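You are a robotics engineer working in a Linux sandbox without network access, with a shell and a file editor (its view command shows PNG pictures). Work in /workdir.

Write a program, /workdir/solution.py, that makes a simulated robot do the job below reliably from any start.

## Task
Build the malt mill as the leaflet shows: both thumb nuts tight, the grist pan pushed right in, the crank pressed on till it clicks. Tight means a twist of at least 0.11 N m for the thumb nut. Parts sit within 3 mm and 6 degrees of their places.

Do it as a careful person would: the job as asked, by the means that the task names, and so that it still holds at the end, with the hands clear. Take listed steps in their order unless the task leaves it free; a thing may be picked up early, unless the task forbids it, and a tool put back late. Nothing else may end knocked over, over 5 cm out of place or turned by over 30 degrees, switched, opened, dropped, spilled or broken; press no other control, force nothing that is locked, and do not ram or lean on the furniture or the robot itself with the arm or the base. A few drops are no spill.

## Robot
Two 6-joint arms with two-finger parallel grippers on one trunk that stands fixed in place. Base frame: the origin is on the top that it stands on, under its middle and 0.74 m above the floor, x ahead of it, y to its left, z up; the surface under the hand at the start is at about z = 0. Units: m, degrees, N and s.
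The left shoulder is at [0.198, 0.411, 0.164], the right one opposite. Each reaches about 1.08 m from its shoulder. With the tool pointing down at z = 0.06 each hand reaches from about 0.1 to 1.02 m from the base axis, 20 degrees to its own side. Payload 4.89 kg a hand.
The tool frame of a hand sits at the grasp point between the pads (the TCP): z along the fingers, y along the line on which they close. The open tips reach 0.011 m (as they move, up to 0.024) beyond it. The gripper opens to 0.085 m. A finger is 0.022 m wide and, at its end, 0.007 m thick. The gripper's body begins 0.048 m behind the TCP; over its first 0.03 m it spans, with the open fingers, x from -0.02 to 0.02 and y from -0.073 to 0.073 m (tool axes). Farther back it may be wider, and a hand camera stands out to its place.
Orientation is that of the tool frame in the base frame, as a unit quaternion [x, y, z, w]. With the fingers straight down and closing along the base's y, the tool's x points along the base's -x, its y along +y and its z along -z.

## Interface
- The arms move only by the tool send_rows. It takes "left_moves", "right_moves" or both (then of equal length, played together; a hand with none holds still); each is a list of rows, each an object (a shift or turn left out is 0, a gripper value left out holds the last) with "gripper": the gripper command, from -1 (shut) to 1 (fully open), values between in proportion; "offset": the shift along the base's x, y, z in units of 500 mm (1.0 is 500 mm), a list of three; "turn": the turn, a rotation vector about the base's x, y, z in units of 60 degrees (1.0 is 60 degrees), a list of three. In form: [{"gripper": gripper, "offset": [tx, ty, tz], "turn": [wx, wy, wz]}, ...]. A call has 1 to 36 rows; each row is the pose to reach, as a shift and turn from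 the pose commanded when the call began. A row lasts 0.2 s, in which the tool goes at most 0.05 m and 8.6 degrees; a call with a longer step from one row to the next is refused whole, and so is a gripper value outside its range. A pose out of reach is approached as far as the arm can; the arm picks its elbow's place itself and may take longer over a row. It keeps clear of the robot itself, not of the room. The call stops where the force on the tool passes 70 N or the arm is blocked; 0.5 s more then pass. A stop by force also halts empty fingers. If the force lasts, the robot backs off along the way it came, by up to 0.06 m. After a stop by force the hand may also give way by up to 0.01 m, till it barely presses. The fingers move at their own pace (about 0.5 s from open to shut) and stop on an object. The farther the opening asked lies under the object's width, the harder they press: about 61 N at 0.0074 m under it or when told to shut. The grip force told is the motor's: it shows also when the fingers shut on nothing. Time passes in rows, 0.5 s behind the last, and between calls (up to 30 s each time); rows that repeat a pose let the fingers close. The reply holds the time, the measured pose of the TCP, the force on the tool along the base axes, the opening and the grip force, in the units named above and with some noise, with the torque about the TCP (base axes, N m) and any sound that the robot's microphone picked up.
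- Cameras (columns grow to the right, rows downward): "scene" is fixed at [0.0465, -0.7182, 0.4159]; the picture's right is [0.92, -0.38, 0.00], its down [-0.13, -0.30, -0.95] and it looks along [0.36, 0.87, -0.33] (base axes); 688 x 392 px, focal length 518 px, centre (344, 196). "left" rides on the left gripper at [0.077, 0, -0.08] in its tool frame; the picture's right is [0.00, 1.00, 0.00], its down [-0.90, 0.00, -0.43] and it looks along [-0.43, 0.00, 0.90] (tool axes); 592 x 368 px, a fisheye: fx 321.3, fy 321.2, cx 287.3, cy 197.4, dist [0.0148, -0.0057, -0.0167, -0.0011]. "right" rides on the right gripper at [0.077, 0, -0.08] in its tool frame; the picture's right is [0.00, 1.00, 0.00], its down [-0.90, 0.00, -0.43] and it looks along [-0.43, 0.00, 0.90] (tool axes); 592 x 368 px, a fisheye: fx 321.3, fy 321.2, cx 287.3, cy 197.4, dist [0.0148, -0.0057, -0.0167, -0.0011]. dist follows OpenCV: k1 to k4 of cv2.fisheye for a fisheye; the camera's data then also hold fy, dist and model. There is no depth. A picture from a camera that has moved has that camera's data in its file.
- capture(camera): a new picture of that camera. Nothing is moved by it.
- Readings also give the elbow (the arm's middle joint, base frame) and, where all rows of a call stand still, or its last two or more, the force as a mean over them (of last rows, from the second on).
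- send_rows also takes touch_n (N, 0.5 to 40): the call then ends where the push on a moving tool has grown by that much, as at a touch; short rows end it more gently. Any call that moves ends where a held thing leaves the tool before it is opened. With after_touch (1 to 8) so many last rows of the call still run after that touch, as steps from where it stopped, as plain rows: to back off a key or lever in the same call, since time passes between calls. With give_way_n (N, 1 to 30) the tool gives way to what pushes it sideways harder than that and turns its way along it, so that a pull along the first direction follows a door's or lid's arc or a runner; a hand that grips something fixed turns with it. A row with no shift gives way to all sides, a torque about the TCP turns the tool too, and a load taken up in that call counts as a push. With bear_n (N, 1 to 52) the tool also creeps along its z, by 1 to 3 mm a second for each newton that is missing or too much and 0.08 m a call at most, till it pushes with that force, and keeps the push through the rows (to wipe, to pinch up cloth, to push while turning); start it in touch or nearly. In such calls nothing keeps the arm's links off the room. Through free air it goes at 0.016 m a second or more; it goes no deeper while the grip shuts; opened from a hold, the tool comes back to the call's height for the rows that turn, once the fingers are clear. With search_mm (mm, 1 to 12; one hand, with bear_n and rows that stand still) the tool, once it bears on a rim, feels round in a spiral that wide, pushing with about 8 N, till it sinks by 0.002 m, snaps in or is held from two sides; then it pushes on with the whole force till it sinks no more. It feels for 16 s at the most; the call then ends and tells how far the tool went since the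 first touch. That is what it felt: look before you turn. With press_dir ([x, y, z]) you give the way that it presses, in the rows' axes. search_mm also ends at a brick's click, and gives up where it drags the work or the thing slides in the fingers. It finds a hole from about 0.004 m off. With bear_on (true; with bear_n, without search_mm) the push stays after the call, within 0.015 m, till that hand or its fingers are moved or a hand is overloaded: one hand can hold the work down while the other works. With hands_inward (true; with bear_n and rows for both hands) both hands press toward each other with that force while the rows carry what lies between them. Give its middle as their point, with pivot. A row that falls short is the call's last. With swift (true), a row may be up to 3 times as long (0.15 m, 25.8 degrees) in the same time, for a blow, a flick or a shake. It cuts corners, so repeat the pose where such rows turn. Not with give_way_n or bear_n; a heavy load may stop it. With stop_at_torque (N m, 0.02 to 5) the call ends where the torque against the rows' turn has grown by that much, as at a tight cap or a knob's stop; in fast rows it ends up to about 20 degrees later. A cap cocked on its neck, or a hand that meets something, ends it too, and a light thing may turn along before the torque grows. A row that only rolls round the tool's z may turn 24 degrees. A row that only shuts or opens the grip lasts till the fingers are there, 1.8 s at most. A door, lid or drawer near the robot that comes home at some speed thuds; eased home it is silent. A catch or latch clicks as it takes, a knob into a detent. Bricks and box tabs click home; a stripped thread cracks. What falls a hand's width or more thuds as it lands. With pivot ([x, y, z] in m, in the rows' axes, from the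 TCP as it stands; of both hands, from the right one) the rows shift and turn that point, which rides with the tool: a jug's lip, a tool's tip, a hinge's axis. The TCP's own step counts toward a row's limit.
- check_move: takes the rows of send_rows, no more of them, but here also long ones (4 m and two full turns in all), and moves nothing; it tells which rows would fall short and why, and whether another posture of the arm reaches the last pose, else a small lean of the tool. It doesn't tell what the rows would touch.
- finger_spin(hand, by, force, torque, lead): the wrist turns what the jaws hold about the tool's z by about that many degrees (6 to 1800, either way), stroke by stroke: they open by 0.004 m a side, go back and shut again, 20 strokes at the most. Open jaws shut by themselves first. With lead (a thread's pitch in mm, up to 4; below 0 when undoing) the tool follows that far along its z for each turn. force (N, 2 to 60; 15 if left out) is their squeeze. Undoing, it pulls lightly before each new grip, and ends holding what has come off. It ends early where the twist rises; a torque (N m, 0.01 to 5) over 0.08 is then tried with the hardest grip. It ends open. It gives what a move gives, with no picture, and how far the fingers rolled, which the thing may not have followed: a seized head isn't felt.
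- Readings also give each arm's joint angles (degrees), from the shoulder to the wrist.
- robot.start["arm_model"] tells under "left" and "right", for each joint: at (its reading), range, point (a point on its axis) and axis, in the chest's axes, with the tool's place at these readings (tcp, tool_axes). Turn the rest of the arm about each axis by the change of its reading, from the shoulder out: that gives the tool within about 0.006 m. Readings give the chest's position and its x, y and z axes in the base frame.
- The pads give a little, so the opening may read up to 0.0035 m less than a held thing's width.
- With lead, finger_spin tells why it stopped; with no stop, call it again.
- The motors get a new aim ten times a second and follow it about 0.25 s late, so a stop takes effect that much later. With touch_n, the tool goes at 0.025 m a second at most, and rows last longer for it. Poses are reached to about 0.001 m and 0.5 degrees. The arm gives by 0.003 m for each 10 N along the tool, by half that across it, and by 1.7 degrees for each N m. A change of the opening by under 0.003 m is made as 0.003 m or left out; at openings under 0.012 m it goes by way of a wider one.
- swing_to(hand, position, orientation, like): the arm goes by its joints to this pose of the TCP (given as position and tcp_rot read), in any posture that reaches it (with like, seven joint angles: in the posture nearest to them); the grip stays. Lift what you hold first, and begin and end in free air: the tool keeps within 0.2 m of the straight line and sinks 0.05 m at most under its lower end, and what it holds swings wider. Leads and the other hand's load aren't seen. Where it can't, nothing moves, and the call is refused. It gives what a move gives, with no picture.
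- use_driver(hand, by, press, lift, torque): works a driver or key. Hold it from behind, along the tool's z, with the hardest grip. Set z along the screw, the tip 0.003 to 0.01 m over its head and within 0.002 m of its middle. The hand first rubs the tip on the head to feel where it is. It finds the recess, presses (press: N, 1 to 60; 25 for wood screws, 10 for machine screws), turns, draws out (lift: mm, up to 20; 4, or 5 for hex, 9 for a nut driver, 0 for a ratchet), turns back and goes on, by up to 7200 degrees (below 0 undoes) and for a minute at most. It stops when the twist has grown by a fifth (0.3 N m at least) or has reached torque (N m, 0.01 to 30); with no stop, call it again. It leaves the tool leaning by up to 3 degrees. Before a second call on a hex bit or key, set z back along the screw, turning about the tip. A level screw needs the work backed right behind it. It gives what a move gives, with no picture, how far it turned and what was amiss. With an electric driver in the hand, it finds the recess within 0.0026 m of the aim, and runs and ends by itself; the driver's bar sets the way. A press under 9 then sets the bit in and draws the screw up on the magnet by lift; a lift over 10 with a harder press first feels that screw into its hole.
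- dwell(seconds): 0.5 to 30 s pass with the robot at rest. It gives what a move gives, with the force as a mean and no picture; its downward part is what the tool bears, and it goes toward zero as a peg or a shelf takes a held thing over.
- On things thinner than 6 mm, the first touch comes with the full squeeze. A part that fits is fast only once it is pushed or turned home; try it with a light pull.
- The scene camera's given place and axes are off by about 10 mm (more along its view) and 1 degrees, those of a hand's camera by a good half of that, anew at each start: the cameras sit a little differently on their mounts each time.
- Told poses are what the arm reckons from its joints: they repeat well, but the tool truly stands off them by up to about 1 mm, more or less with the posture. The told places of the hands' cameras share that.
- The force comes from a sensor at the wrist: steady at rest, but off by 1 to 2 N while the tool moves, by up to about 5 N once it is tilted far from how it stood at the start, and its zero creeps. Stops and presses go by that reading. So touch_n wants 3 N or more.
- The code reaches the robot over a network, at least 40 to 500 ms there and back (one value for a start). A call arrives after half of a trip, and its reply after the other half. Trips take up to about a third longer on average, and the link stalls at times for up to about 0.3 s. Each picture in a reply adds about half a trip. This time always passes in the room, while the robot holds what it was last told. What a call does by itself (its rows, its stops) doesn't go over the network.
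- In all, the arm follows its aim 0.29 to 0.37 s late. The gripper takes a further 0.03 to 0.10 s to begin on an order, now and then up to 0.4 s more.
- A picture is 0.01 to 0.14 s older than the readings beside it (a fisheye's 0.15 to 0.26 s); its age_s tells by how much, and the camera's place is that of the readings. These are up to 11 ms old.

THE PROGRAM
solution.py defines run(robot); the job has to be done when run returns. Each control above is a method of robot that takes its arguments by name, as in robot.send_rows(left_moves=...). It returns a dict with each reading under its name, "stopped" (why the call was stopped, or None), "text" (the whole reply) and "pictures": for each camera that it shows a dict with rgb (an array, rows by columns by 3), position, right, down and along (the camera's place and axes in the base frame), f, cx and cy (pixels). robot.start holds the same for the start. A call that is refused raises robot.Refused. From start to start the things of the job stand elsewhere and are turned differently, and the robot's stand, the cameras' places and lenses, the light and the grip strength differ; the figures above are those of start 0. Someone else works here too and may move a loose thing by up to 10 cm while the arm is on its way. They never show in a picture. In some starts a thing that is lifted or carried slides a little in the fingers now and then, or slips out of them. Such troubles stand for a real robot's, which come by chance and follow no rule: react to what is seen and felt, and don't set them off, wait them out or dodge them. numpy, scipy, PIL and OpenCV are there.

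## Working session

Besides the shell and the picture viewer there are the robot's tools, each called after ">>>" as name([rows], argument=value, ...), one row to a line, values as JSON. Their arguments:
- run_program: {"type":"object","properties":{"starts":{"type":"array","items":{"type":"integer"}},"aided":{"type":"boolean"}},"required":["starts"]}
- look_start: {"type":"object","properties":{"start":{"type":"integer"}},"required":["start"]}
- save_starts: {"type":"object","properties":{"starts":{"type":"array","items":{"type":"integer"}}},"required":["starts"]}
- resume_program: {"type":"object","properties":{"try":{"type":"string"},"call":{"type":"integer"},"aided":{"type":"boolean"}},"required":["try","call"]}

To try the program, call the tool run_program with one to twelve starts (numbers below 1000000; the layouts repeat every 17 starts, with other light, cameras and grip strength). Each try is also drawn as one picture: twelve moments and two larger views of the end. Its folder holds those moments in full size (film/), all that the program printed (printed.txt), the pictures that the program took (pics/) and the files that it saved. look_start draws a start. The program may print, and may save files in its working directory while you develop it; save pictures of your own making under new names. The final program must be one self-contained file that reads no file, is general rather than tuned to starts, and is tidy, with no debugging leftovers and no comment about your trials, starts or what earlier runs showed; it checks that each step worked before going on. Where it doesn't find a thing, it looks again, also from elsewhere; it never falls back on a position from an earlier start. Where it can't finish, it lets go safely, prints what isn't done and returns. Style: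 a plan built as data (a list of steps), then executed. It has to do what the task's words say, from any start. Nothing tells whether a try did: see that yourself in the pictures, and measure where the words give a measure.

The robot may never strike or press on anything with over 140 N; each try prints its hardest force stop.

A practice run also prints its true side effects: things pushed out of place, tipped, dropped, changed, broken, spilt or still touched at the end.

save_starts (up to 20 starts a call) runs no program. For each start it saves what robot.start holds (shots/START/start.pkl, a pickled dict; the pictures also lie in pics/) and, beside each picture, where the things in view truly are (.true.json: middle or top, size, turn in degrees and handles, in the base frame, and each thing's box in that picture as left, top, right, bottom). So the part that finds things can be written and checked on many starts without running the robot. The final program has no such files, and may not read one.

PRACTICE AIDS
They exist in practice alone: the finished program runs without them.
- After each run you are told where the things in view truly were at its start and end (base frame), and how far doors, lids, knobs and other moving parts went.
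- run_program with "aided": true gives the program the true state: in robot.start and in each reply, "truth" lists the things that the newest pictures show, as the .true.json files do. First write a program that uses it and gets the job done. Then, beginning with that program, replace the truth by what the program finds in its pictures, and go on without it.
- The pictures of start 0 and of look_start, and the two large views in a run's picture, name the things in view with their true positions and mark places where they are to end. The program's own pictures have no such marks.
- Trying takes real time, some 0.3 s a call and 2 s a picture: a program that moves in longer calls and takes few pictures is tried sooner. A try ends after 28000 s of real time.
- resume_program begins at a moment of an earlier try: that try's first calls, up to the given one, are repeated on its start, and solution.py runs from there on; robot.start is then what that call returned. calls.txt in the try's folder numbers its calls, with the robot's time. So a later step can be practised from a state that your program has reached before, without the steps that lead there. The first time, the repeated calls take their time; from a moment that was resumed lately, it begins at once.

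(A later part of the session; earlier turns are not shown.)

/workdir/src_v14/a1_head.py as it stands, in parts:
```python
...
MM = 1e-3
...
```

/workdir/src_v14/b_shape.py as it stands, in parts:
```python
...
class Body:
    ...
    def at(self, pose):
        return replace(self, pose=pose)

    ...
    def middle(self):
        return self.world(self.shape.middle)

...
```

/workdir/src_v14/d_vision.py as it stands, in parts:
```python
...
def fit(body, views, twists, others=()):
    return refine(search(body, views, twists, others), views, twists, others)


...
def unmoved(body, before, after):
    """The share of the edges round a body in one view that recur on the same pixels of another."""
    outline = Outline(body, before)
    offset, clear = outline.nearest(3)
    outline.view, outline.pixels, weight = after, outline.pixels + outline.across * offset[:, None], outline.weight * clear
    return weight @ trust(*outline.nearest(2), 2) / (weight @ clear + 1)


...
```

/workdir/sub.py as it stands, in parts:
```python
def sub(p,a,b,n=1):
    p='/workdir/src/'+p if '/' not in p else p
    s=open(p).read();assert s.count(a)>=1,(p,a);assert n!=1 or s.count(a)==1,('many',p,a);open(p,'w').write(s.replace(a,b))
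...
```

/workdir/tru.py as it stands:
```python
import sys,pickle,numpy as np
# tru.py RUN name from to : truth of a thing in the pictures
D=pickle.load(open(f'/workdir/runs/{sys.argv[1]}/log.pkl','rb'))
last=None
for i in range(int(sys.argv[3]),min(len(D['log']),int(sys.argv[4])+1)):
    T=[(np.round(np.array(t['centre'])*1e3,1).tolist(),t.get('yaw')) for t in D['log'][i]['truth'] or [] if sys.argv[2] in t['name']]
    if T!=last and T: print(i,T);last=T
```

```bash
cd /workdir && for d in runs/048_start*; do echo "$d $(grep -c 'leant' $d/trace.txt) leant; heard: $(grep -o "'heard': '[a-z ,]*'" $d/trace.txt | sort | uniq -c | tr '\n' ' ')"; grep "# twists" $d/trace.txt | cut -c1-150; done; python tru.py 048_start90 keeper 90 135 | cut -c1-160 | head; python tru.py 048_start91 keeper 90 125 | cut -c1-160 | head
```

```text
runs/048_start85 0 leant; heard:       1 'heard': 'snap' 
   # twists 0.0 [0.05,0.11,0.12,0.08,0.17,0.15,0.11,0.03,0.0,0.12,0.13,0.43] 
   # twists 0.005 [0.095,0.115,0.125,0.105,0.095,0.075,-0.005,0.095,0.255,0.445] 
runs/048_start86 0 leant; heard:       1 'heard': 'snap' 
   # twists 0.04 [0.07,0.07,0.16,1.16] 
   # twists 0.012 [0.078,0.098,0.088,1.098] 
runs/048_start89 0 leant; heard:       1 'heard': 'snap' 
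   # twists 0.0 [0.07,0.08,0.11,0.1,0.09,0.71] 
   # twists 0.002 [0.088,0.118,0.098,0.118,-0.002,0.548] 
runs/048_start90 0 leant; heard:       1 'heard': 'snap' 
   # twists 0.005 [0.085,0.115,0.125,0.135,0.155,0.265] 
   # twists 0.012 [0.118,0.137,0.137,0.158,0.148,0.588] 
runs/048_start91 0 leant; heard:       1 'heard': 'snap' 
   # twists 0.002 [0.098,-0.012,0.038,-0.042,-0.002,0.268,1.028] 
   # twists -0.018 [0.108,0.088,0.108,0.957] 
runs/048_start93 0 leant; heard:       1 'heard': 'snap' 
   # twists -0.01 [0.1,0.04,0.14,0.09,0.03,0.34,1.03] 
   # twists -0.02 [0.12,0.14,0.15,0.26] 
runs/048_start94 0 leant; heard:       1 'heard': 'snap' 
   # twists -0.01 [0.09,0.1,0.11,0.11,0.12,0.15,0.1,0.08,0.23,0.51] 
   # twists -0.018 [0.078,0.088,0.088,0.108,0.118,0.348] 
runs/048_start96 0 leant; heard:       1 'heard': 'snap' 
   # twists 0.068 [0.082,0.082,0.082,0.082,0.532] 
   # twists 0.042 [0.107,0.107,0.107,0.538] 
90 [([485.0, 189.0, 2.0], -114.0), ([197.0, 380.0, 2.0], -5.0)]
106 [([486.0, 190.0, 2.0], -114.0), ([197.0, 380.0, 2.0], -5.0)]
107 [([167.0, 100.0, 154.0], -167.0), ([197.0, 380.0, 2.0], -5.0)]
108 [([167.0, 101.0, 130.0], -166.0), ([197.0, 380.0, 2.0], -5.0)]
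109 [([167.0, 101.0, 102.0], -166.0), ([197.0, 380.0, 2.0], -5.0)]
114 [([167.0, 101.0, 102.0], -166.0), ([258.0, 356.0, 2.0], -5.0)]
126 [([167.0, 101.0, 102.0], -166.0), ([279.0, 127.0, 154.0], 13.0)]
127 [([167.0, 101.0, 102.0], -166.0), ([279.0, 127.0, 130.0], 13.0)]
128 [([167.0, 101.0, 102.0], -166.0), ([279.0, 126.0, 102.0], 13.0)]
90 [([515.0, 3.0, 2.0], 47.0)]
93 [([306.0, 300.0, 2.0], -61.0), ([515.0, 3.0, 2.0], 47.0)]
94 [([515.0, 3.0, 2.0], 47.0)]
101 [([306.0, 300.0, 2.0], -61.0), ([515.0, 3.0, 2.0], 47.0)]
102 [([515.0, 3.0, 2.0], 47.0)]
104 [([453.0, 26.0, 2.0], 45.0)]
105 [([306.0, 300.0, 2.0], -61.0), ([453.0, 26.0, 2.0], 45.0)]
115 [([306.0, 300.0, 2.0], -61.0), ([453.0, 26.0, 2.0], 44.0)]
116 [([306.0, 300.0, 2.0], -61.0), ([249.0, 20.0, 153.0], 117.0)]
117 [([306.0, 300.0, 2.0], -61.0), ([249.0, 20.0, 130.0], 117.0)]
```

```bash
cd /workdir && ls && cat build.sh && grep -n "def watch_load" -A75 src/k_job.py
```

```text
__pycache__
build.sh
cal1.py
cal2.py
crankfit.py
dev.sh
dev_drop.py
dev_log.py
dev_run.py
dev_side.py
dev_stress.py
e_.py
ends.py
ex1.py
ex10.py
ex2.py
ex3.py
ex4.py
ex5.py
ex6.py
ex7.py
ex8.py
ex9.py
exlib.py
f1.pkl
f1.py
f2.pkl
f2.py
f3.pkl
f3.py
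f4.py
final_v10.py
final_v9.py
fitshape.py
hunt.py
insp.pkl
insp.py
layouts
layouts.py
lib0.py
light.npy
light.py
lost.py
mock.py
monte.py
mounts006.pkl
moved.py
ng.py
nt.sh
nuts.py
off.py
old
p1.py
p2.py
p2_0.pkl
p2_1.pkl
p3.py
panfit.py
panfit2.py
panfit3.py
panlat.py
pantrace.py
pics
plan_study.py
reinsp.py
restock.py
rests.py
review.py
runs
selfmodel.py
shapes_par.py
shots
slid3.py
slid4.py
slides.py
slides2.py
slips.py
sm2.py
sm3.py
sm4.py
sm5.py
sm6.py
sm7.py
sm8.py
solution.py
src
src_v10
src_v11
src_v12
src_v13
src_v14
src_v5
src_v6
src_v7
src_v8
src_v9
start0
stock.py
sub.py
swing.py
t1.py
t2.py
t3.py
t4.py
tools.py
tr.sh
tru.py
v
verdict.py
#!/bin/bash
# usage: build.sh [extra dev files...]   |   build.sh --final
cd /workdir
if [ "$1" = "--final" ]; then cat src/*.py | grep -v '^\s*note(' > solution.py; else cat src/*.py "$@" > solution.py; fi
python3 -m py_compile solution.py
256:    def watch_load(self, hand, view):
257-        """Follows a part that has slid in the fingers; where its edges seem unmoved, that takes a far better fit."""
258-        held, (earlier, likeness) = self.rig.held[hand], self.likeness
259-        before = likeness.at(view.tool @ likeness.pose)
260-        still, slid = refine(before, [view], play(view.tool, (0.2, 0.2, 0.2), (0.3, 0.3, 0.3))), fit_in_fingers(before, view)
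261-        better = 3 if unmoved(likeness.at(earlier.tool @ likeness.pose), earlier, view) > 0.35 else 1.45
262-        change = inv(view.tool) @ slid.pose @ inv(likeness.pose)
263-        note("load", show(change), support(still, [view]), support(slid, [view]), "SLID" * int(support(slid, [view]) > better * support(still, [view])), better)
264-        if support(slid, [view]) > better * support(still, [view]):
265-            held.pose, self.likeness = change @ held.pose, (view, likeness.at(change @ likeness.pose))
266-
267-    # -------- mounting
268-
269-    def mount(self, transfer):
270-        """Brings the held part to its entry, and lets the step's action put it home."""
271-        rig, bench, step, hand = self.rig, self.bench, transfer.step, transfer.hand
272-        turned = at_seat(step, bench.frame.scale).pose
273-        turned[:3, :3] = bench.frame.pose[:3, :3].T @ transfer.target[:3, :3]
274-
275-        def home():
276-            """The tool's pose with the part in its seat, after a new look at the part and the frame."""
277-            view = rig.capture(hand)
278-            self.watch_load(hand, view)
279-            self.lookout.track_frame([view], rig.loads())
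280-            return bench.frame.pose @ turned @ inv(rig.held[hand].pose)
281-
282-        entry = shift(self.planner.entry(step))
283-        if step.lift:
284-            self.come_down(hand, shift(0, 0, step.lift * MM) @ entry @ bench.frame.pose @ turned @ inv(rig.held[hand].pose))
285-            rig.line(hand, shift(0, 0, 0.006) @ entry @ home(), step=0.008, touch_n=9)
286-        getattr(self, step.action)(step, hand, home)
287-
288-    def short_of(self, hand, goal, direction):
289-        note("off", (self.bench.frame.pose[:3, :3].T @ (self.rig.tool(hand) - goal)[:3, 3] * 1e3).round(2))
290-        return (goal - self.rig.tool(hand))[:3, 3] @ direction
291-
292-    def lead_in(self, step, hand, home, enough, push=10):
293-        """Feels the part in from its entry till it is short of its seat by no more than enough; gives the goal
294-        and the idle force. Where it stands on a rim, the hand searches for the hole, or backs off and looks again."""
295-        rig = self.rig
296-        for _ in range(3):
297-            goal, entry = home(), self.planner.entry(step)
298-            rig.line(hand, shift(entry) @ goal, touch_n=9)
299-            idle, inward = rig.force(hand), -unit(entry)
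300-            rig.feel(hand, shift(0.004 * inward) @ goal, 5)
301-            if self.short_of(hand, goal, inward) > enough:
302-                rig.press(hand, inward, push, search_mm=3)
303-            if self.short_of(hand, goal, inward) <= enough:
304-                return goal, idle
305-            rig.ease(hand, idle)
306-            rig.line(hand, shift(entry - 0.006 * inward) @ goal, step=0.005)
307-        raise Setback("it doesn't go in")
308-
309-    def insert(self, step, hand, home):
310-        _, idle = self.lead_in(step, hand, home, SEATED + step.drop * MM)
311-        self.rig.ease(hand, idle)
312-        self.release(step, hand)
313-        self.let_go(hand)
314-
315-    def screw(self, step, hand, home):
316-        """Gives the nut a quarter turn under a light push, till it withstands a light pull; then lets it go."""
317-        rig = self.rig
318-        for attempt in range(4):
319-            goal, idle = self.lead_in(step, hand, home, 9 * MM, 6)
320-            if attempt:
321-                rig.press(hand, -Z, 6, search_mm=2)
322-                rig.ease(hand, idle)
323-            quarter = [rig.tool(hand) @ turn(Z, angle) for angle in (0, 0, *range(0, 91, 15))]
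324-            rig.send(hand, quarter, bear_n=5, press_dir=list(-Z))
325-            started = rig.tool(hand)
326-            rig.send(hand, [shift(0, 0, 0.004) @ started])
327-            if rig.tool(hand)[2, 3] < started[2, 3] + 0.8 * MM:
328-                turns = int(self.short_of(hand, goal, -Z) / MM / NUT_PITCH) + 4
329-                self.slack = hand, inv(self.bench.frame.pose) @ started @ turn(Z, -90), turns
330-                self.release(step, hand)
331-                rig.grip(hand, rig.gap(hand) + 0.009)
```

```bash
cd /workdir && cat slid4.py | head -50; grep -h "SLID" runs/04[4-8]*/printed.txt | cut -c1-170 | head -60; ls runs | tail -5; grep -n "def unmoved" -A22 src/*.py; grep -n "def fit_in_fingers" -A25 src/*.py
```

```text
# every look at a load: share of the first view's edges that recur on the same pixels, against the true slide
import sys,re; sys.path.insert(0,'/workdir')
from off import *
N={'bearing':'bronze bearing','hopper':'malt hopper','pan':'grist pan','crank':'mill crank'};R=[]
def recur(H,v0,v1,reach=3,tol=.6):
    o=Outline(H.at(v0.tool@H.pose),v0);a,ca=o.nearest(reach)
    o.pixels=o.pixels+o.across*a[:,None];o.view=v1;b,cb=o.nearest(2)
    w=o.weight*ca
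    return w@trust(b,cb,2)/(w@ca+1)
for run in sorted(sum([glob.glob(f'/workdir/runs/{a}*') for a in sys.argv[1:]],[])):
    ev=[]
    for l in open(run+'/trace.txt'):
        if ' capture ' in l: i=int(l.split('[')[1].split(']')[0])
        if '# held' in l: i0=i
        m=re.match(r'   # load (\[.*?\]) (\S+) (\S+) ?(SLID)?',l)
        if m:
            ev.append((i0,i,float(m[3])/max(1e-3,float(m[2])),bool(m[4])))
            if m[4]: i0=i
    D,rig,V=load(run+'/log.pkl',{j for e in ev for j in e[:2]})
    def inhand(i,kind):
        C=[apply(inv(V[i].read),np.array(t['centre'])) for t in D['log'][i]['truth'] or [] if t['name']==N.get(kind,kind)]
        return min(C,key=np.linalg.norm) if C else np.full(3,np.nan)
    for i0,i,ratio,slid in ev:
        H=body_of(D['log'][i]['job']['held'][V[i].hand])
        R.append(dict(run=run[-11:].replace('start',''),i0=i0,i=i,kind=H.kind,ratio=ratio,slid=slid,true=np.linalg.norm(inhand(i,H.kind)-inhand(i0,H.kind))*1e3,rec=recur(H,V[i0],V[i])))
pickle.dump(R,open('/tmp/slid4.pkl','wb'))
for r in sorted(R,key=lambda r:r['rec']):
    if r['slid']: print(f"{r['kind'][:5]} t{r['true']:.1f} r{r['ratio']:.1f} rec{r['rec']:.2f}",end=' | ')
print()
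for k in sorted({r['kind'] for r in R}): print(k,np.percentile([r['rec'] for r in R if r['kind']==k and not r['slid'] and r['true']<1.5],(0,2,10,50)).round(2))
print('missed:',[f"{r['run']}:{r['i']} {r['kind'][:5]} t{r['true']:.1f} r{r['ratio']:.1f} rec{r['rec']:.2f}" for r in R if not r['slid'] and r['true']>2.2])
048_start90
048_start91
048_start93
048_start94
048_start96
src/d_vision.py:314:def unmoved(body, before, after):
src/d_vision.py-315-    """The share of the edges round a body in one view that recur on the same pixels of another."""
src/d_vision.py-316-    outline = Outline(body, before)
src/d_vision.py-317-    offset, clear = outline.nearest(3)
src/d_vision.py-318-    outline.view, outline.pixels, weight = after, outline.pixels + outline.across * offset[:, None], outline.weight * clear
src/d_vision.py-319-    return weight @ trust(*outline.nearest(2), 2) / (weight @ clear + 1)
src/d_vision.py-320-
src/d_vision.py-321-
src/d_vision.py-322-def calibrate(body, views):
src/d_vision.py-323-    """Fits the pose and scale of an upright body, and with them the mount of the camera that took the views."""
src/d_vision.py-324-    mount = views[0].mount
src/d_vision.py-325-    rough = play(shift(body.middle), (12, 12, 0), (0, 0, 3), 0.06)
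src/d_vision.py-326-    guides = [fit(search(body, [view], rough, count=6000), [view], play(shift(body.middle), (2, 2, 5), (1.5, 1.5, 1.5)))
src/d_vision.py-327-              for view in views]
src/d_vision.py-328-    marks = [view.project(guide.world(body.shape.points)) for view, guide in zip(views, guides)]
src/d_vision.py-329-    sureness = [support(guide, [view]) ** 2 for view, guide in zip(views, guides)]
src/d_vision.py-330-    for step, reach in enumerate((30, 10, 5, 3, 2.5, 2, 1.5, 1.5, 1.5)):
src/d_vision.py-331-        twists = play(shift(body.middle), (10, 10, 10), (0, 0, 3), 0.03)
src/d_vision.py-332-        normal, push = np.eye(11), np.zeros(11)
src/d_vision.py-333-        for view, mark, sure in zip(views, marks, sureness):
src/d_vision.py-334-            outline = Outline(body, view)
src/d_vision.py-335-            if step < 4:
src/d_vision.py-336-                offset, clear = ((mark[outline.index] - outline.pixels) * outline.across).sum(1), sure
src/d_vision.py:305:def fit_in_fingers(body, view):
src/d_vision.py-306-    """The best fit of the ways in which a body's weight can slide and swing it between the pads."""
src/d_vision.py-307-    pads, across = view.tool, view.tool[:3, 1]
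src/d_vision.py-308-    down = unit(across * across[2] - Z)
src/d_vision.py-309-    pads[:3, :3] = np.c_[np.cross(across, down), across, down]
src/d_vision.py-310-    twists = play(pads, (1.5, 0.3, 6), (0.3, 12, 0.3))
src/d_vision.py-311-    return max(fit(body, [view], twists), refine(body, [view], twists), key=lambda option: support(option, [view]))
src/d_vision.py-312-
src/d_vision.py-313-
src/d_vision.py-314-def unmoved(body, before, after):
src/d_vision.py-315-    """The share of the edges round a body in one view that recur on the same pixels of another."""
src/d_vision.py-316-    outline = Outline(body, before)
src/d_vision.py-317-    offset, clear = outline.nearest(3)
src/d_vision.py-318-    outline.view, outline.pixels, weight = after, outline.pixels + outline.across * offset[:, None], outline.weight * clear
src/d_vision.py-319-    return weight @ trust(*outline.nearest(2), 2) / (weight @ clear + 1)
src/d_vision.py-320-
src/d_vision.py-321-
src/d_vision.py-322-def calibrate(body, views):
src/d_vision.py-323-    """Fits the pose and scale of an upright body, and with them the mount of the camera that took the views."""
src/d_vision.py-324-    mount = views[0].mount
src/d_vision.py-325-    rough = play(shift(body.middle), (12, 12, 0), (0, 0, 3), 0.06)
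src/d_vision.py-326-    guides = [fit(search(body, [view], rough, count=6000), [view], play(shift(body.middle), (2, 2, 5), (1.5, 1.5, 1.5)))
src/d_vision.py-327-              for view in views]
src/d_vision.py-328-    marks = [view.project(guide.world(body.shape.points)) for view, guide in zip(views, guides)]
src/d_vision.py-329-    sureness = [support(guide, [view]) ** 2 for view, guide in zip(views, guides)]
src/d_vision.py-330-    for step, reach in enumerate((30, 10, 5, 3, 2.5, 2, 1.5, 1.5, 1.5)):
```

```bash
cd /workdir && grep -H "SLID" runs/04[4-8]*/trace.txt | sed 's#runs/##; s#/trace.txt##; s/_start/_/; s/ *# load//' | awk '{print}' | cut -c1-120 | head -70; cat slid3.py | head -30
```

```text
044_61: [1.56,-0.09,-1.88,0.11,-0.28,-0.16] 0.308 0.509 SLID
044_64: [0.44,-0.22,1.41,0.09,-0.45,-0.33] 0.115 0.541 SLID
044_64: [0.11,-0.09,7.05,-0.37,-0.55,-0.08] 0.121 0.502 SLID
044_64: [1.64,-0.08,-1.18,-0.12,-1.87,0.16] 0.256 0.428 SLID
044_65: [-0.11,0.46,2.07,-0.2,0.53,-0.35] 0.174 0.593 SLID
044_65: [1.08,0.01,0.41,-0.1,-3.81,0.05] 0.121 0.398 SLID
044_66: [-0.77,-0.04,1.88,0.04,1.11,-0.32] 0.184 0.582 SLID
044_66: [0.26,-0.04,2.01,0.18,-0.27,0.19] 0.244 0.395 SLID
044_67: [-0.01,0.07,2.31,-0.0,0.19,0.15] 0.237 0.527 SLID
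044_73: [-0.03,-0.34,4.32,0.24,-0.72,-0.04] 0.172 0.388 SLID
044_73: [-0.0,0.02,3.53,-0.33,-7.5,-0.31] 0.161 0.305 SLID
045_71: [0.79,-0.15,-0.42,0.02,0.2,0.02] 0.391 0.656 SLID
045_71: [-0.28,0.03,-1.98,-0.07,-0.69,0.16] 0.043 0.482 SLID
045_71: [1.34,-0.2,8.82,0.56,0.89,0.18] 0.111 0.382 SLID
045_71: [-0.48,0.3,3.51,0.32,-1.42,-0.34] 0.403 0.633 SLID
045_74: [0.54,0.18,1.31,0.01,-3.13,0.21] 0.201 0.476 SLID
045_75: [-3.41,0.32,4.71,-0.3,9.31,0.16] 0.285 0.487 SLID
045_76: [-0.12,-0.06,2.4,0.26,-1.48,0.22] 0.106 0.527 SLID
045_76: [-1.01,-0.02,-1.34,-0.18,1.1,0.09] 0.034 0.542 SLID
045_76: [-1.64,0.38,0.66,-0.34,-0.36,0.02] 0.066 0.177 SLID
045_79: [-1.86,-0.35,3.7,-0.29,1.73,0.0] 0.145 0.516 SLID
045_82: [-0.16,-0.13,2.8,-0.12,0.02,-0.12] 0.32 0.569 SLID
045_82: [2.26,-0.3,-3.73,-0.27,11.43,-0.23] 0.181 0.378 SLID
045_82: [-0.37,-0.08,1.05,0.38,-5.89,-0.14] 0.337 0.524 SLID
045_82: [-1.58,0.05,3.03,-0.03,0.49,0.02] 0.218 0.457 SLID
045_82: [0.0,-0.05,4.38,0.08,-0.02,0.02] 0.241 0.53 SLID
045_82: [1.34,0.14,-2.19,-0.2,0.34,0.37] 0.17 0.325 SLID
045_84: [-0.16,0.01,2.35,0.08,0.41,-0.28] 0.208 0.355 SLID
046_77: [-0.61,0.03,3.13,0.32,-1.43,-0.13] 0.2 0.316 SLID
046_88: [-2.34,0.39,1.27,-0.4,5.3,-0.28] 0.07 0.25 SLID
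046_92: [-0.25,-0.21,1.33,0.4,2.59,-0.22] 0.108 0.402 SLID
046_92: [-0.41,0.02,1.97,-0.01,0.14,0.04] 0.186 0.416 SLID
046_92: [2.02,-0.09,-0.42,0.35,-3.06,0.35] 0.168 0.328 SLID
047_80: [-1.24,0.06,2.71,0.03,1.42,0.17] 0.087 0.491 SLID
047_80: [0.74,0.08,-2.19,-0.33,2.31,-0.18] 0.17 0.295 SLID
047_81: [0.67,-0.37,-2.13,0.34,1.59,-0.14] 0.276 0.451 SLID
047_81: [0.92,0.13,3.22,0.14,0.3,-0.32] 0.166 0.365 SLID
047_81: [-3.48,-0.59,6.05,0.3,4.13,0.45] 0.125 0.275 SLID
047_81: [-1.84,-0.12,0.82,-0.32,4.99,-0.28] 0.159 0.315 SLID
047_83: [1.0,-0.23,-2.28,0.19,1.51,-0.25] 0.242 0.375 SLID
047_92: [-0.12,-0.04,1.35,-0.28,0.39,0.25] 0.092 0.571 SLID
047_92: [-0.91,0.22,3.09,-0.26,0.65,0.0] 0.148 0.529 SLID
047_92: [-0.26,0.09,1.26,-0.04,-0.05,-0.04] 0.276 0.444 SLID
048_90: [1.93,-0.58,-1.13,0.47,-4.77,-0.28] 0.162 0.246 SLID 1.45
048_91: [-2.19,0.39,2.14,-0.42,0.04,0.2] 0.258 0.447 SLID 1.45
# every SLID: how far the part's middle sank by the fit, and truly
import sys,re; sys.path.insert(0,'/workdir')
from off import *
N={'bearing':'bronze bearing','hopper':'malt hopper','pan':'grist pan','crank':'mill crank'};R=[]
for run in sorted(sum([glob.glob(f'/workdir/runs/{a}*') for a in sys.argv[1:]],[])):
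    D=pickle.load(open(run+'/log.pkl','rb'))
    def inhand(i,kind,near):
        e=D['log'][i];h=e['cam'];tool=shift(e['state'][h+'_position']);tool[:3,:3]=Rotation.from_quat(e['state'][h+'_tcp_rot']).as_matrix()
        C=[apply(inv(tool),np.array(t['centre'])) for t in e['truth'] or [] if t['name']==N.get(kind,kind)]
        return tool,min(C,key=np.linalg.norm) if C else np.full(3,np.nan)
    for l in open(run+'/trace.txt'):
        if ' capture ' in l: i=int(l.split('[')[1].split(']')[0])
        if '# held' in l: i0=i
        m=re.match(r'   # load (\[.*?\]) (\S+) (\S+) SLID',l)
        if m:
            c=eval(m[1]);ch=shift(np.array(c[:3])/1e3);ch[:3,:3]=Rotation.from_euler('xyz',c[3:],degrees=True).as_matrix()
            e=D['log'][i];H=body_of(e['job']['held'][e['cam']]);tool,p1=inhand(i,H.kind,0);_,p0=inhand(i0,H.kind,0)
            d=apply(ch,H.middle)-H.middle
            R.append((H.kind,round((tool[:3,:3]@d)[2]*1e3,1),'true',round((tool[:3,:3]@(p1-p0))[2]*1e3,1),'rot',c[4],'ratio',round(float(m[3])/float(m[2]),1),run[-11:].replace('start','')))
for r in sorted(R):
    if r[0]!='pan' or r[1]>-1: print(*r)
print(sum(r[0]=='pan' for r in R),'pans')
```

```bash
cd /workdir && cat > e_.py <<'EOF'
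from sub import sub, cut
sub('k_job.py', '''"""Follows a part that has slid in the fingers; where its edges seem unmoved, that takes a far better fit."""''', '''"""Follows a part that has slid in the fingers; where it seems unmoved or risen, that takes a far better fit."""''')
sub('k_job.py', '''        better = 3 if unmoved(likeness.at(earlier.tool @ likeness.pose), earlier, view) > 0.35 else 1.45
''', '''        risen = slid.middle[2] > before.middle[2] + MM
        better = 3 if risen or unmoved(likeness.at(earlier.tool @ likeness.pose), earlier, view) > 0.35 else 1.55
''')
EOF
python3 e_.py && grep -n "middle" src/b_shape.py | head; sed -n 1,255p src/k_job.py
```

```text
65:        self.middle = (self.corners.min(0) + self.corners.max(0)) / 2
66:        self.radius = np.linalg.norm(self.corners - self.middle, axis=1).max()
138:    def middle(self):
139:        return self.world(self.shape.middle)
148:        near = np.linalg.norm(centres - self.middle, axis=-1) - radii < self.radius + 0.05
172:        off = np.linalg.norm(np.cross(self.middle - eye, sight), axis=1)


# ---------------------------------------------------------------- the job

TRIES = 24
SEATED = 2.5 * MM
NUT_SNUG, NUT_TIGHT, NUT_PITCH = 0.06, 0.16, 1.0


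class Job:
    def __init__(self, robot):
        self.bench = Bench()
        self.rig = Rig(robot, self.bench)
        self.lookout, self.planner = Lookout(self.rig), Planner(self.rig, self.bench)
        self.likeness = None  # a view of the held part, and the part in the tool frame as it best fitted that
        self.slack = None  # of a nut that isn't tight yet: the hand, its pose there in the mill's frame, and the most turns to go

    def persist(self, name, attempt):
        """Repeats an attempt till it says that it is done; tells whether it came to that."""
        self.planner.failed, self.lookout.doubted, setback, tries = [], set(), None, 0
        while (tries := tries + 1) <= TRIES:
            try:
                note("==", name, checkpoint(self, name, setback))
                if setback:
                    self.recover(setback)
                    setback = None
                if attempt():
                    return True
            except Setback as trouble:
                print(f"{name}: {trouble}")
                note("SETBACK", trouble)
                setback, tries = trouble, tries + trouble.gravity
        return False

    def recover(self, setback):
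        """Gets the hands clear and empty, and finds again what was lost."""
        for hand in HANDS:
            if self.rig.held[hand]:
                self.put_down_anywhere(hand)
            self.get_clear(hand)
        if isinstance(setback, Doubt) and setback.part is self.bench.frame:
            self.lookout.find_frame()
        elif isinstance(setback, Doubt):
            self.lookout.inspect(setback.part)
        elif isinstance(setback, Lost):
            self.lookout.look_for(setback.kind, setback.place)

    def get_clear(self, hand):
        """Draws a hand that stands close to something straight back or up, whichever leaves more room."""
        rig, here = self.rig, self.rig.tool(hand)
        if rig.clearance(hand, rig.joints(hand))[0] < 0.01:
            ways = [straight(here, pose) for pose in (here @ RETREAT, shift(0, 0, LIFT) @ here)]
            rig.line(hand, max(ways, key=lambda way: rig.clearance(hand, rig.arms[hand].solve(way)).sum())[-1], touch_n=10)

    def stand_clear(self):
        self.recover(None)
        return all([self.rig.park(hand) for hand in HANDS])

    def let_all_go(self):
        """Lowers what the hands still hold till it rests on something, and leaves it there."""
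        for hand in filter(self.rig.held.get, HANDS):
            self.rig.feel(hand, self.lookout.on_table(self.rig.tool(hand)), 3)
            self.leave(hand)
        return True

    # -------- what an attempt does

    def survey(self):
        self.lookout.survey()
        return True

    def place_frame(self):
        frame, transfer = self.bench.frame, self.planner.frame_move()
        if transfer and transfer.part is not frame:
            self.lookout.inspect(transfer.part)
            transfer = self.planner.frame_move()
        if transfer:
            self.move(transfer)
        return transfer is None

    def advance(self, step):
        """Makes the next transfer that a step needs; tells whether the step is done."""
        mounted, housed = self.bench.mounted, any(map(self.bench.housed, self.bench.loose))
        if housed and not step.final:
            return True
        if step.name not in mounted and (step.lift or housed):
            self.move(self.next_transfer(step))
        elif step.name not in mounted:
            self.advance(PLAN[PLAN.index(step) - 1])
        if step.name not in mounted:
            return False
        if self.slack:
            self.tighten(step)
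        self.check(step)
        return True

    def next_transfer(self, step):
        bench, planner = self.bench, self.planner
        parts = [part for part in bench.loose if part.kind == step.kind]
        if not parts:
            raise Missing(f"no {step.kind} is in sight", step.kind, bench.frame.middle)
        if len(parts) > 1:
            parts.sort(key=lambda part: -1 if bench.on_frame(part) else getattr(planner.direct(step, part), "cost", np.inf))
        self.lookout.inspect(parts[0])
        transfer = planner.choose(step, parts[0])
        if transfer.part is not parts[0]:
            self.lookout.inspect(transfer.part)
            transfer = planner.choose(step, parts[0])
        return transfer

    def move(self, transfer):
        step, hand = transfer.step, transfer.hand
        note("transfer", transfer.part.kind, hand, step and step.name, transfer.cost, "tilt", tilt(transfer.source @ transfer.grasp.tool), tilt(transfer.target @ transfer.grasp.tool), "DRAG" * transfer.dragged)
        try:
            if transfer.part is self.bench.frame:
                self.slide_frame(transfer)
            elif transfer.dragged:
                (self.push_home if step else self.drag_out)(transfer)
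            elif step:
                self.take(transfer, min(LIFT, step.lift * MM))
                self.mount(transfer)
            else:
                self.take(transfer, LIFT)
                self.put_down(hand, transfer.target)
        except Slip as slip:
            self.rig.held[hand] = None
            raise Lost(str(slip), transfer.part.kind, self.rig.tool(hand)[:3, 3])
        except Setback:
            self.planner.failed.append((hand, (transfer.target if self.rig.held[hand] else transfer.source) @ transfer.grasp.tool))
            if self.rig.held[hand] and step and not step.lift:
                self.leave(hand)
            raise

    # -------- taking and putting down

    def come_down(self, hand, pose, gap=None):
        """Brings the hand to a low pose, after a look from above whether all around is as it was."""
        rig = self.rig
        rig.make_way(hand, [pose])
        rise = rig.rise(pose, load=rig.held[hand])
        if rise < 0.01:
            return rig.reach(hand, pose, gap)
        above = [shift(aside + rise * Z) @ pose for aside in (0 * X, *0.03 * COMPASS)]
        room = np.minimum(0.015, rig.clearance(hand, rig.arms[hand].solve(above), gap, rig.held[hand]))
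        with suppress(NoWay):
            rig.reach(hand, above[room.argmax()], gap)
            self.lookout.review([rig.capture(hand)])
        return rig.reach(hand, pose, gap, touch_n=9)

    def grasp(self, transfer):
        """Closes the hand on a part after a last look at it, and gives the part as it sits in the tool's frame."""
        rig, hand, part, grasp = self.rig, transfer.hand, transfer.part, transfer.grasp
        others, seen = self.bench.things(part), part.at(transfer.source)
        goal = seen.pose @ grasp.tool
        rig.make_way(hand, [goal, goal @ BACK_OFF, transfer.target @ grasp.tool])
        self.come_down(hand, goal @ BACK_OFF, opening(grasp.width))
        view = rig.capture(hand)
        self.lookout.review([view])
        spin = 0 if self.bench.housed(part) or part.kind == "thumb nut" and seen.pose[2, 2] > 0.9 else 1
        seen = fit(seen, [view], flat_play(seen, 3, 3 * spin), others)
        note("seen", show(inv(transfer.source) @ seen.pose), support(seen, [view], others), fill(seen, [view]))
        if support(seen, [view], others) < 0.7 * least_support(part.kind):
            raise Setback(f"the {part.kind} doesn't lie as it did")
        goal = seen.pose @ grasp.tool
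        rig.follow(hand, [*straight(rig.tool(hand), goal @ RETREAT), *straight(goal @ RETREAT, goal, 0.005)], touch_n=7)
        rig.grip(hand, 0)
        if abs(rig.gap(hand) - grasp.width) > min(3.5 * MM, 0.7 * grasp.width):
            rig.grip(hand, opening(grasp.width))
            rig.line(hand, rig.tool(hand) @ BACK_OFF)
            raise Setback(f"the fingers didn't close on the {part.kind} as they should")
        view = rig.capture(hand)
        seen = refine(seen, [view], flat_play(seen, 1, 2 * spin), others)
        note("held", show(grasp.tool @ inv(view.tool) @ seen.pose), support(seen, [view], others), "gap", rig.gap(hand) * 1e3, grasp.width * 1e3)
        likeness = fit_in_fingers(seen, view) if support(seen, [view], others) > 0.5 * least_support(part.kind) else seen
        self.likeness = view, seen.at(inv(view.tool) @ likeness.pose)
        return seen.at(inv(view.tool) @ seen.pose)

    def take(self, transfer, lift):
        rig, hand = self.rig, transfer.hand
        rig.held[hand] = self.grasp(transfer)
        self.bench.loose.remove(transfer.part)
        try:
            if lift:
                rig.follow(hand, self.planner.way_up(hand, lift), touch_n=13)
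        except Stuck:
            self.leave(hand, opening(transfer.grasp.width))
            raise

    def let_go(self, hand, gap=None):
        rig = self.rig
        rig.held[hand] = None
        rig.grip(hand, gap or letting_go(rig.gap(hand)))
        rig.line(hand, rig.tool(hand) @ RETREAT, step=0.008)

    def leave(self, hand, gap=None):
        """Lets a part go where it is, to be taken again later."""
        held = self.rig.held[hand]
        self.bench.loose.append(held.at(self.rig.tool(hand) @ held.pose))
        self.let_go(hand, gap)

    def release(self, step, hand):
        """Enters the part in the hand as mounted."""
        self.bench.mounted[step.name], self.rig.held[hand] = at_seat(step, self.bench.frame.scale), None

    def put_down(self, hand, target):
        rig, held = self.rig, self.rig.held[hand]
        self.come_down(hand, shift(0, 0, LIFT) @ target @ inv(held.pose))
        self.watch_load(hand, rig.capture(hand))
        goal, idle = target @ inv(held.pose), rig.force(hand)
        rig.line(hand, shift(0, 0, 0.012) @ goal, touch_n=9)
        rig.feel(hand, shift(0, 0, -0.003) @ goal, 3)
        rig.ease(hand, idle)
        held.pose = inv(rig.tool(hand)) @ target
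        self.leave(hand, opening(rig.gap(hand)))

    def put_down_anywhere(self, hand):
        rig, held = self.rig, self.rig.held[hand]
        target = self.planner.resting_place(hand, held)
        try:
            self.put_down(hand, target)
        except Slip:
            rig.held[hand] = None
        except Setback:
            self.planner.failed.append((hand, target @ inv(held.pose)))
            raise

    def drag_out(self, transfer):
        """Pinches a part and draws it out of a tight spot; how it lies after that has to be seen."""
        rig, hand, part, grasp = self.rig, transfer.hand, transfer.part, transfer.grasp
        rig.make_way(hand, [transfer.source @ grasp.tool, transfer.target @ grasp.tool])
        self.come_down(hand, transfer.source @ grasp.tool @ BACK_OFF, grasp.width)
        rig.line(hand, transfer.source @ grasp.tool, step=0.005, touch_n=7)
        try:
            rig.grip(hand, 0)
            rig.line(hand, transfer.target @ grasp.tool, step=0.005, touch_n=13)
        finally:
            self.let_go(hand, opening(grasp.width))
        self.bench.loose.remove(part)
        self.lookout.look_for(part.kind, part.at(transfer.target).middle)

    def slide_frame(self, transfer):
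        """Drags the frame over the table; the hand bears only a part of its weight."""
        rig, hand, frame = self.rig, transfer.hand, self.bench.frame
        held = self.grasp(transfer)
        try:
            rig.send(hand, [shift(0, 0, SKIM) @ rig.tool(hand)])
            goal = transfer.target @ inv(held.pose)
            goal[2, 3] = rig.tool(hand)[2, 3]
            rig.line(hand, goal, step=0.005, touch_n=40)
        finally:
            frame.pose = self.lookout.on_table(rig.tool(hand) @ held.pose @ inv(transfer.source) @ frame.pose)
            rig.grip(hand, opening(transfer.grasp.width))
            rig.line(hand, rig.tool(hand) @ BACK_OFF)
            self.lookout.find_frame()
```

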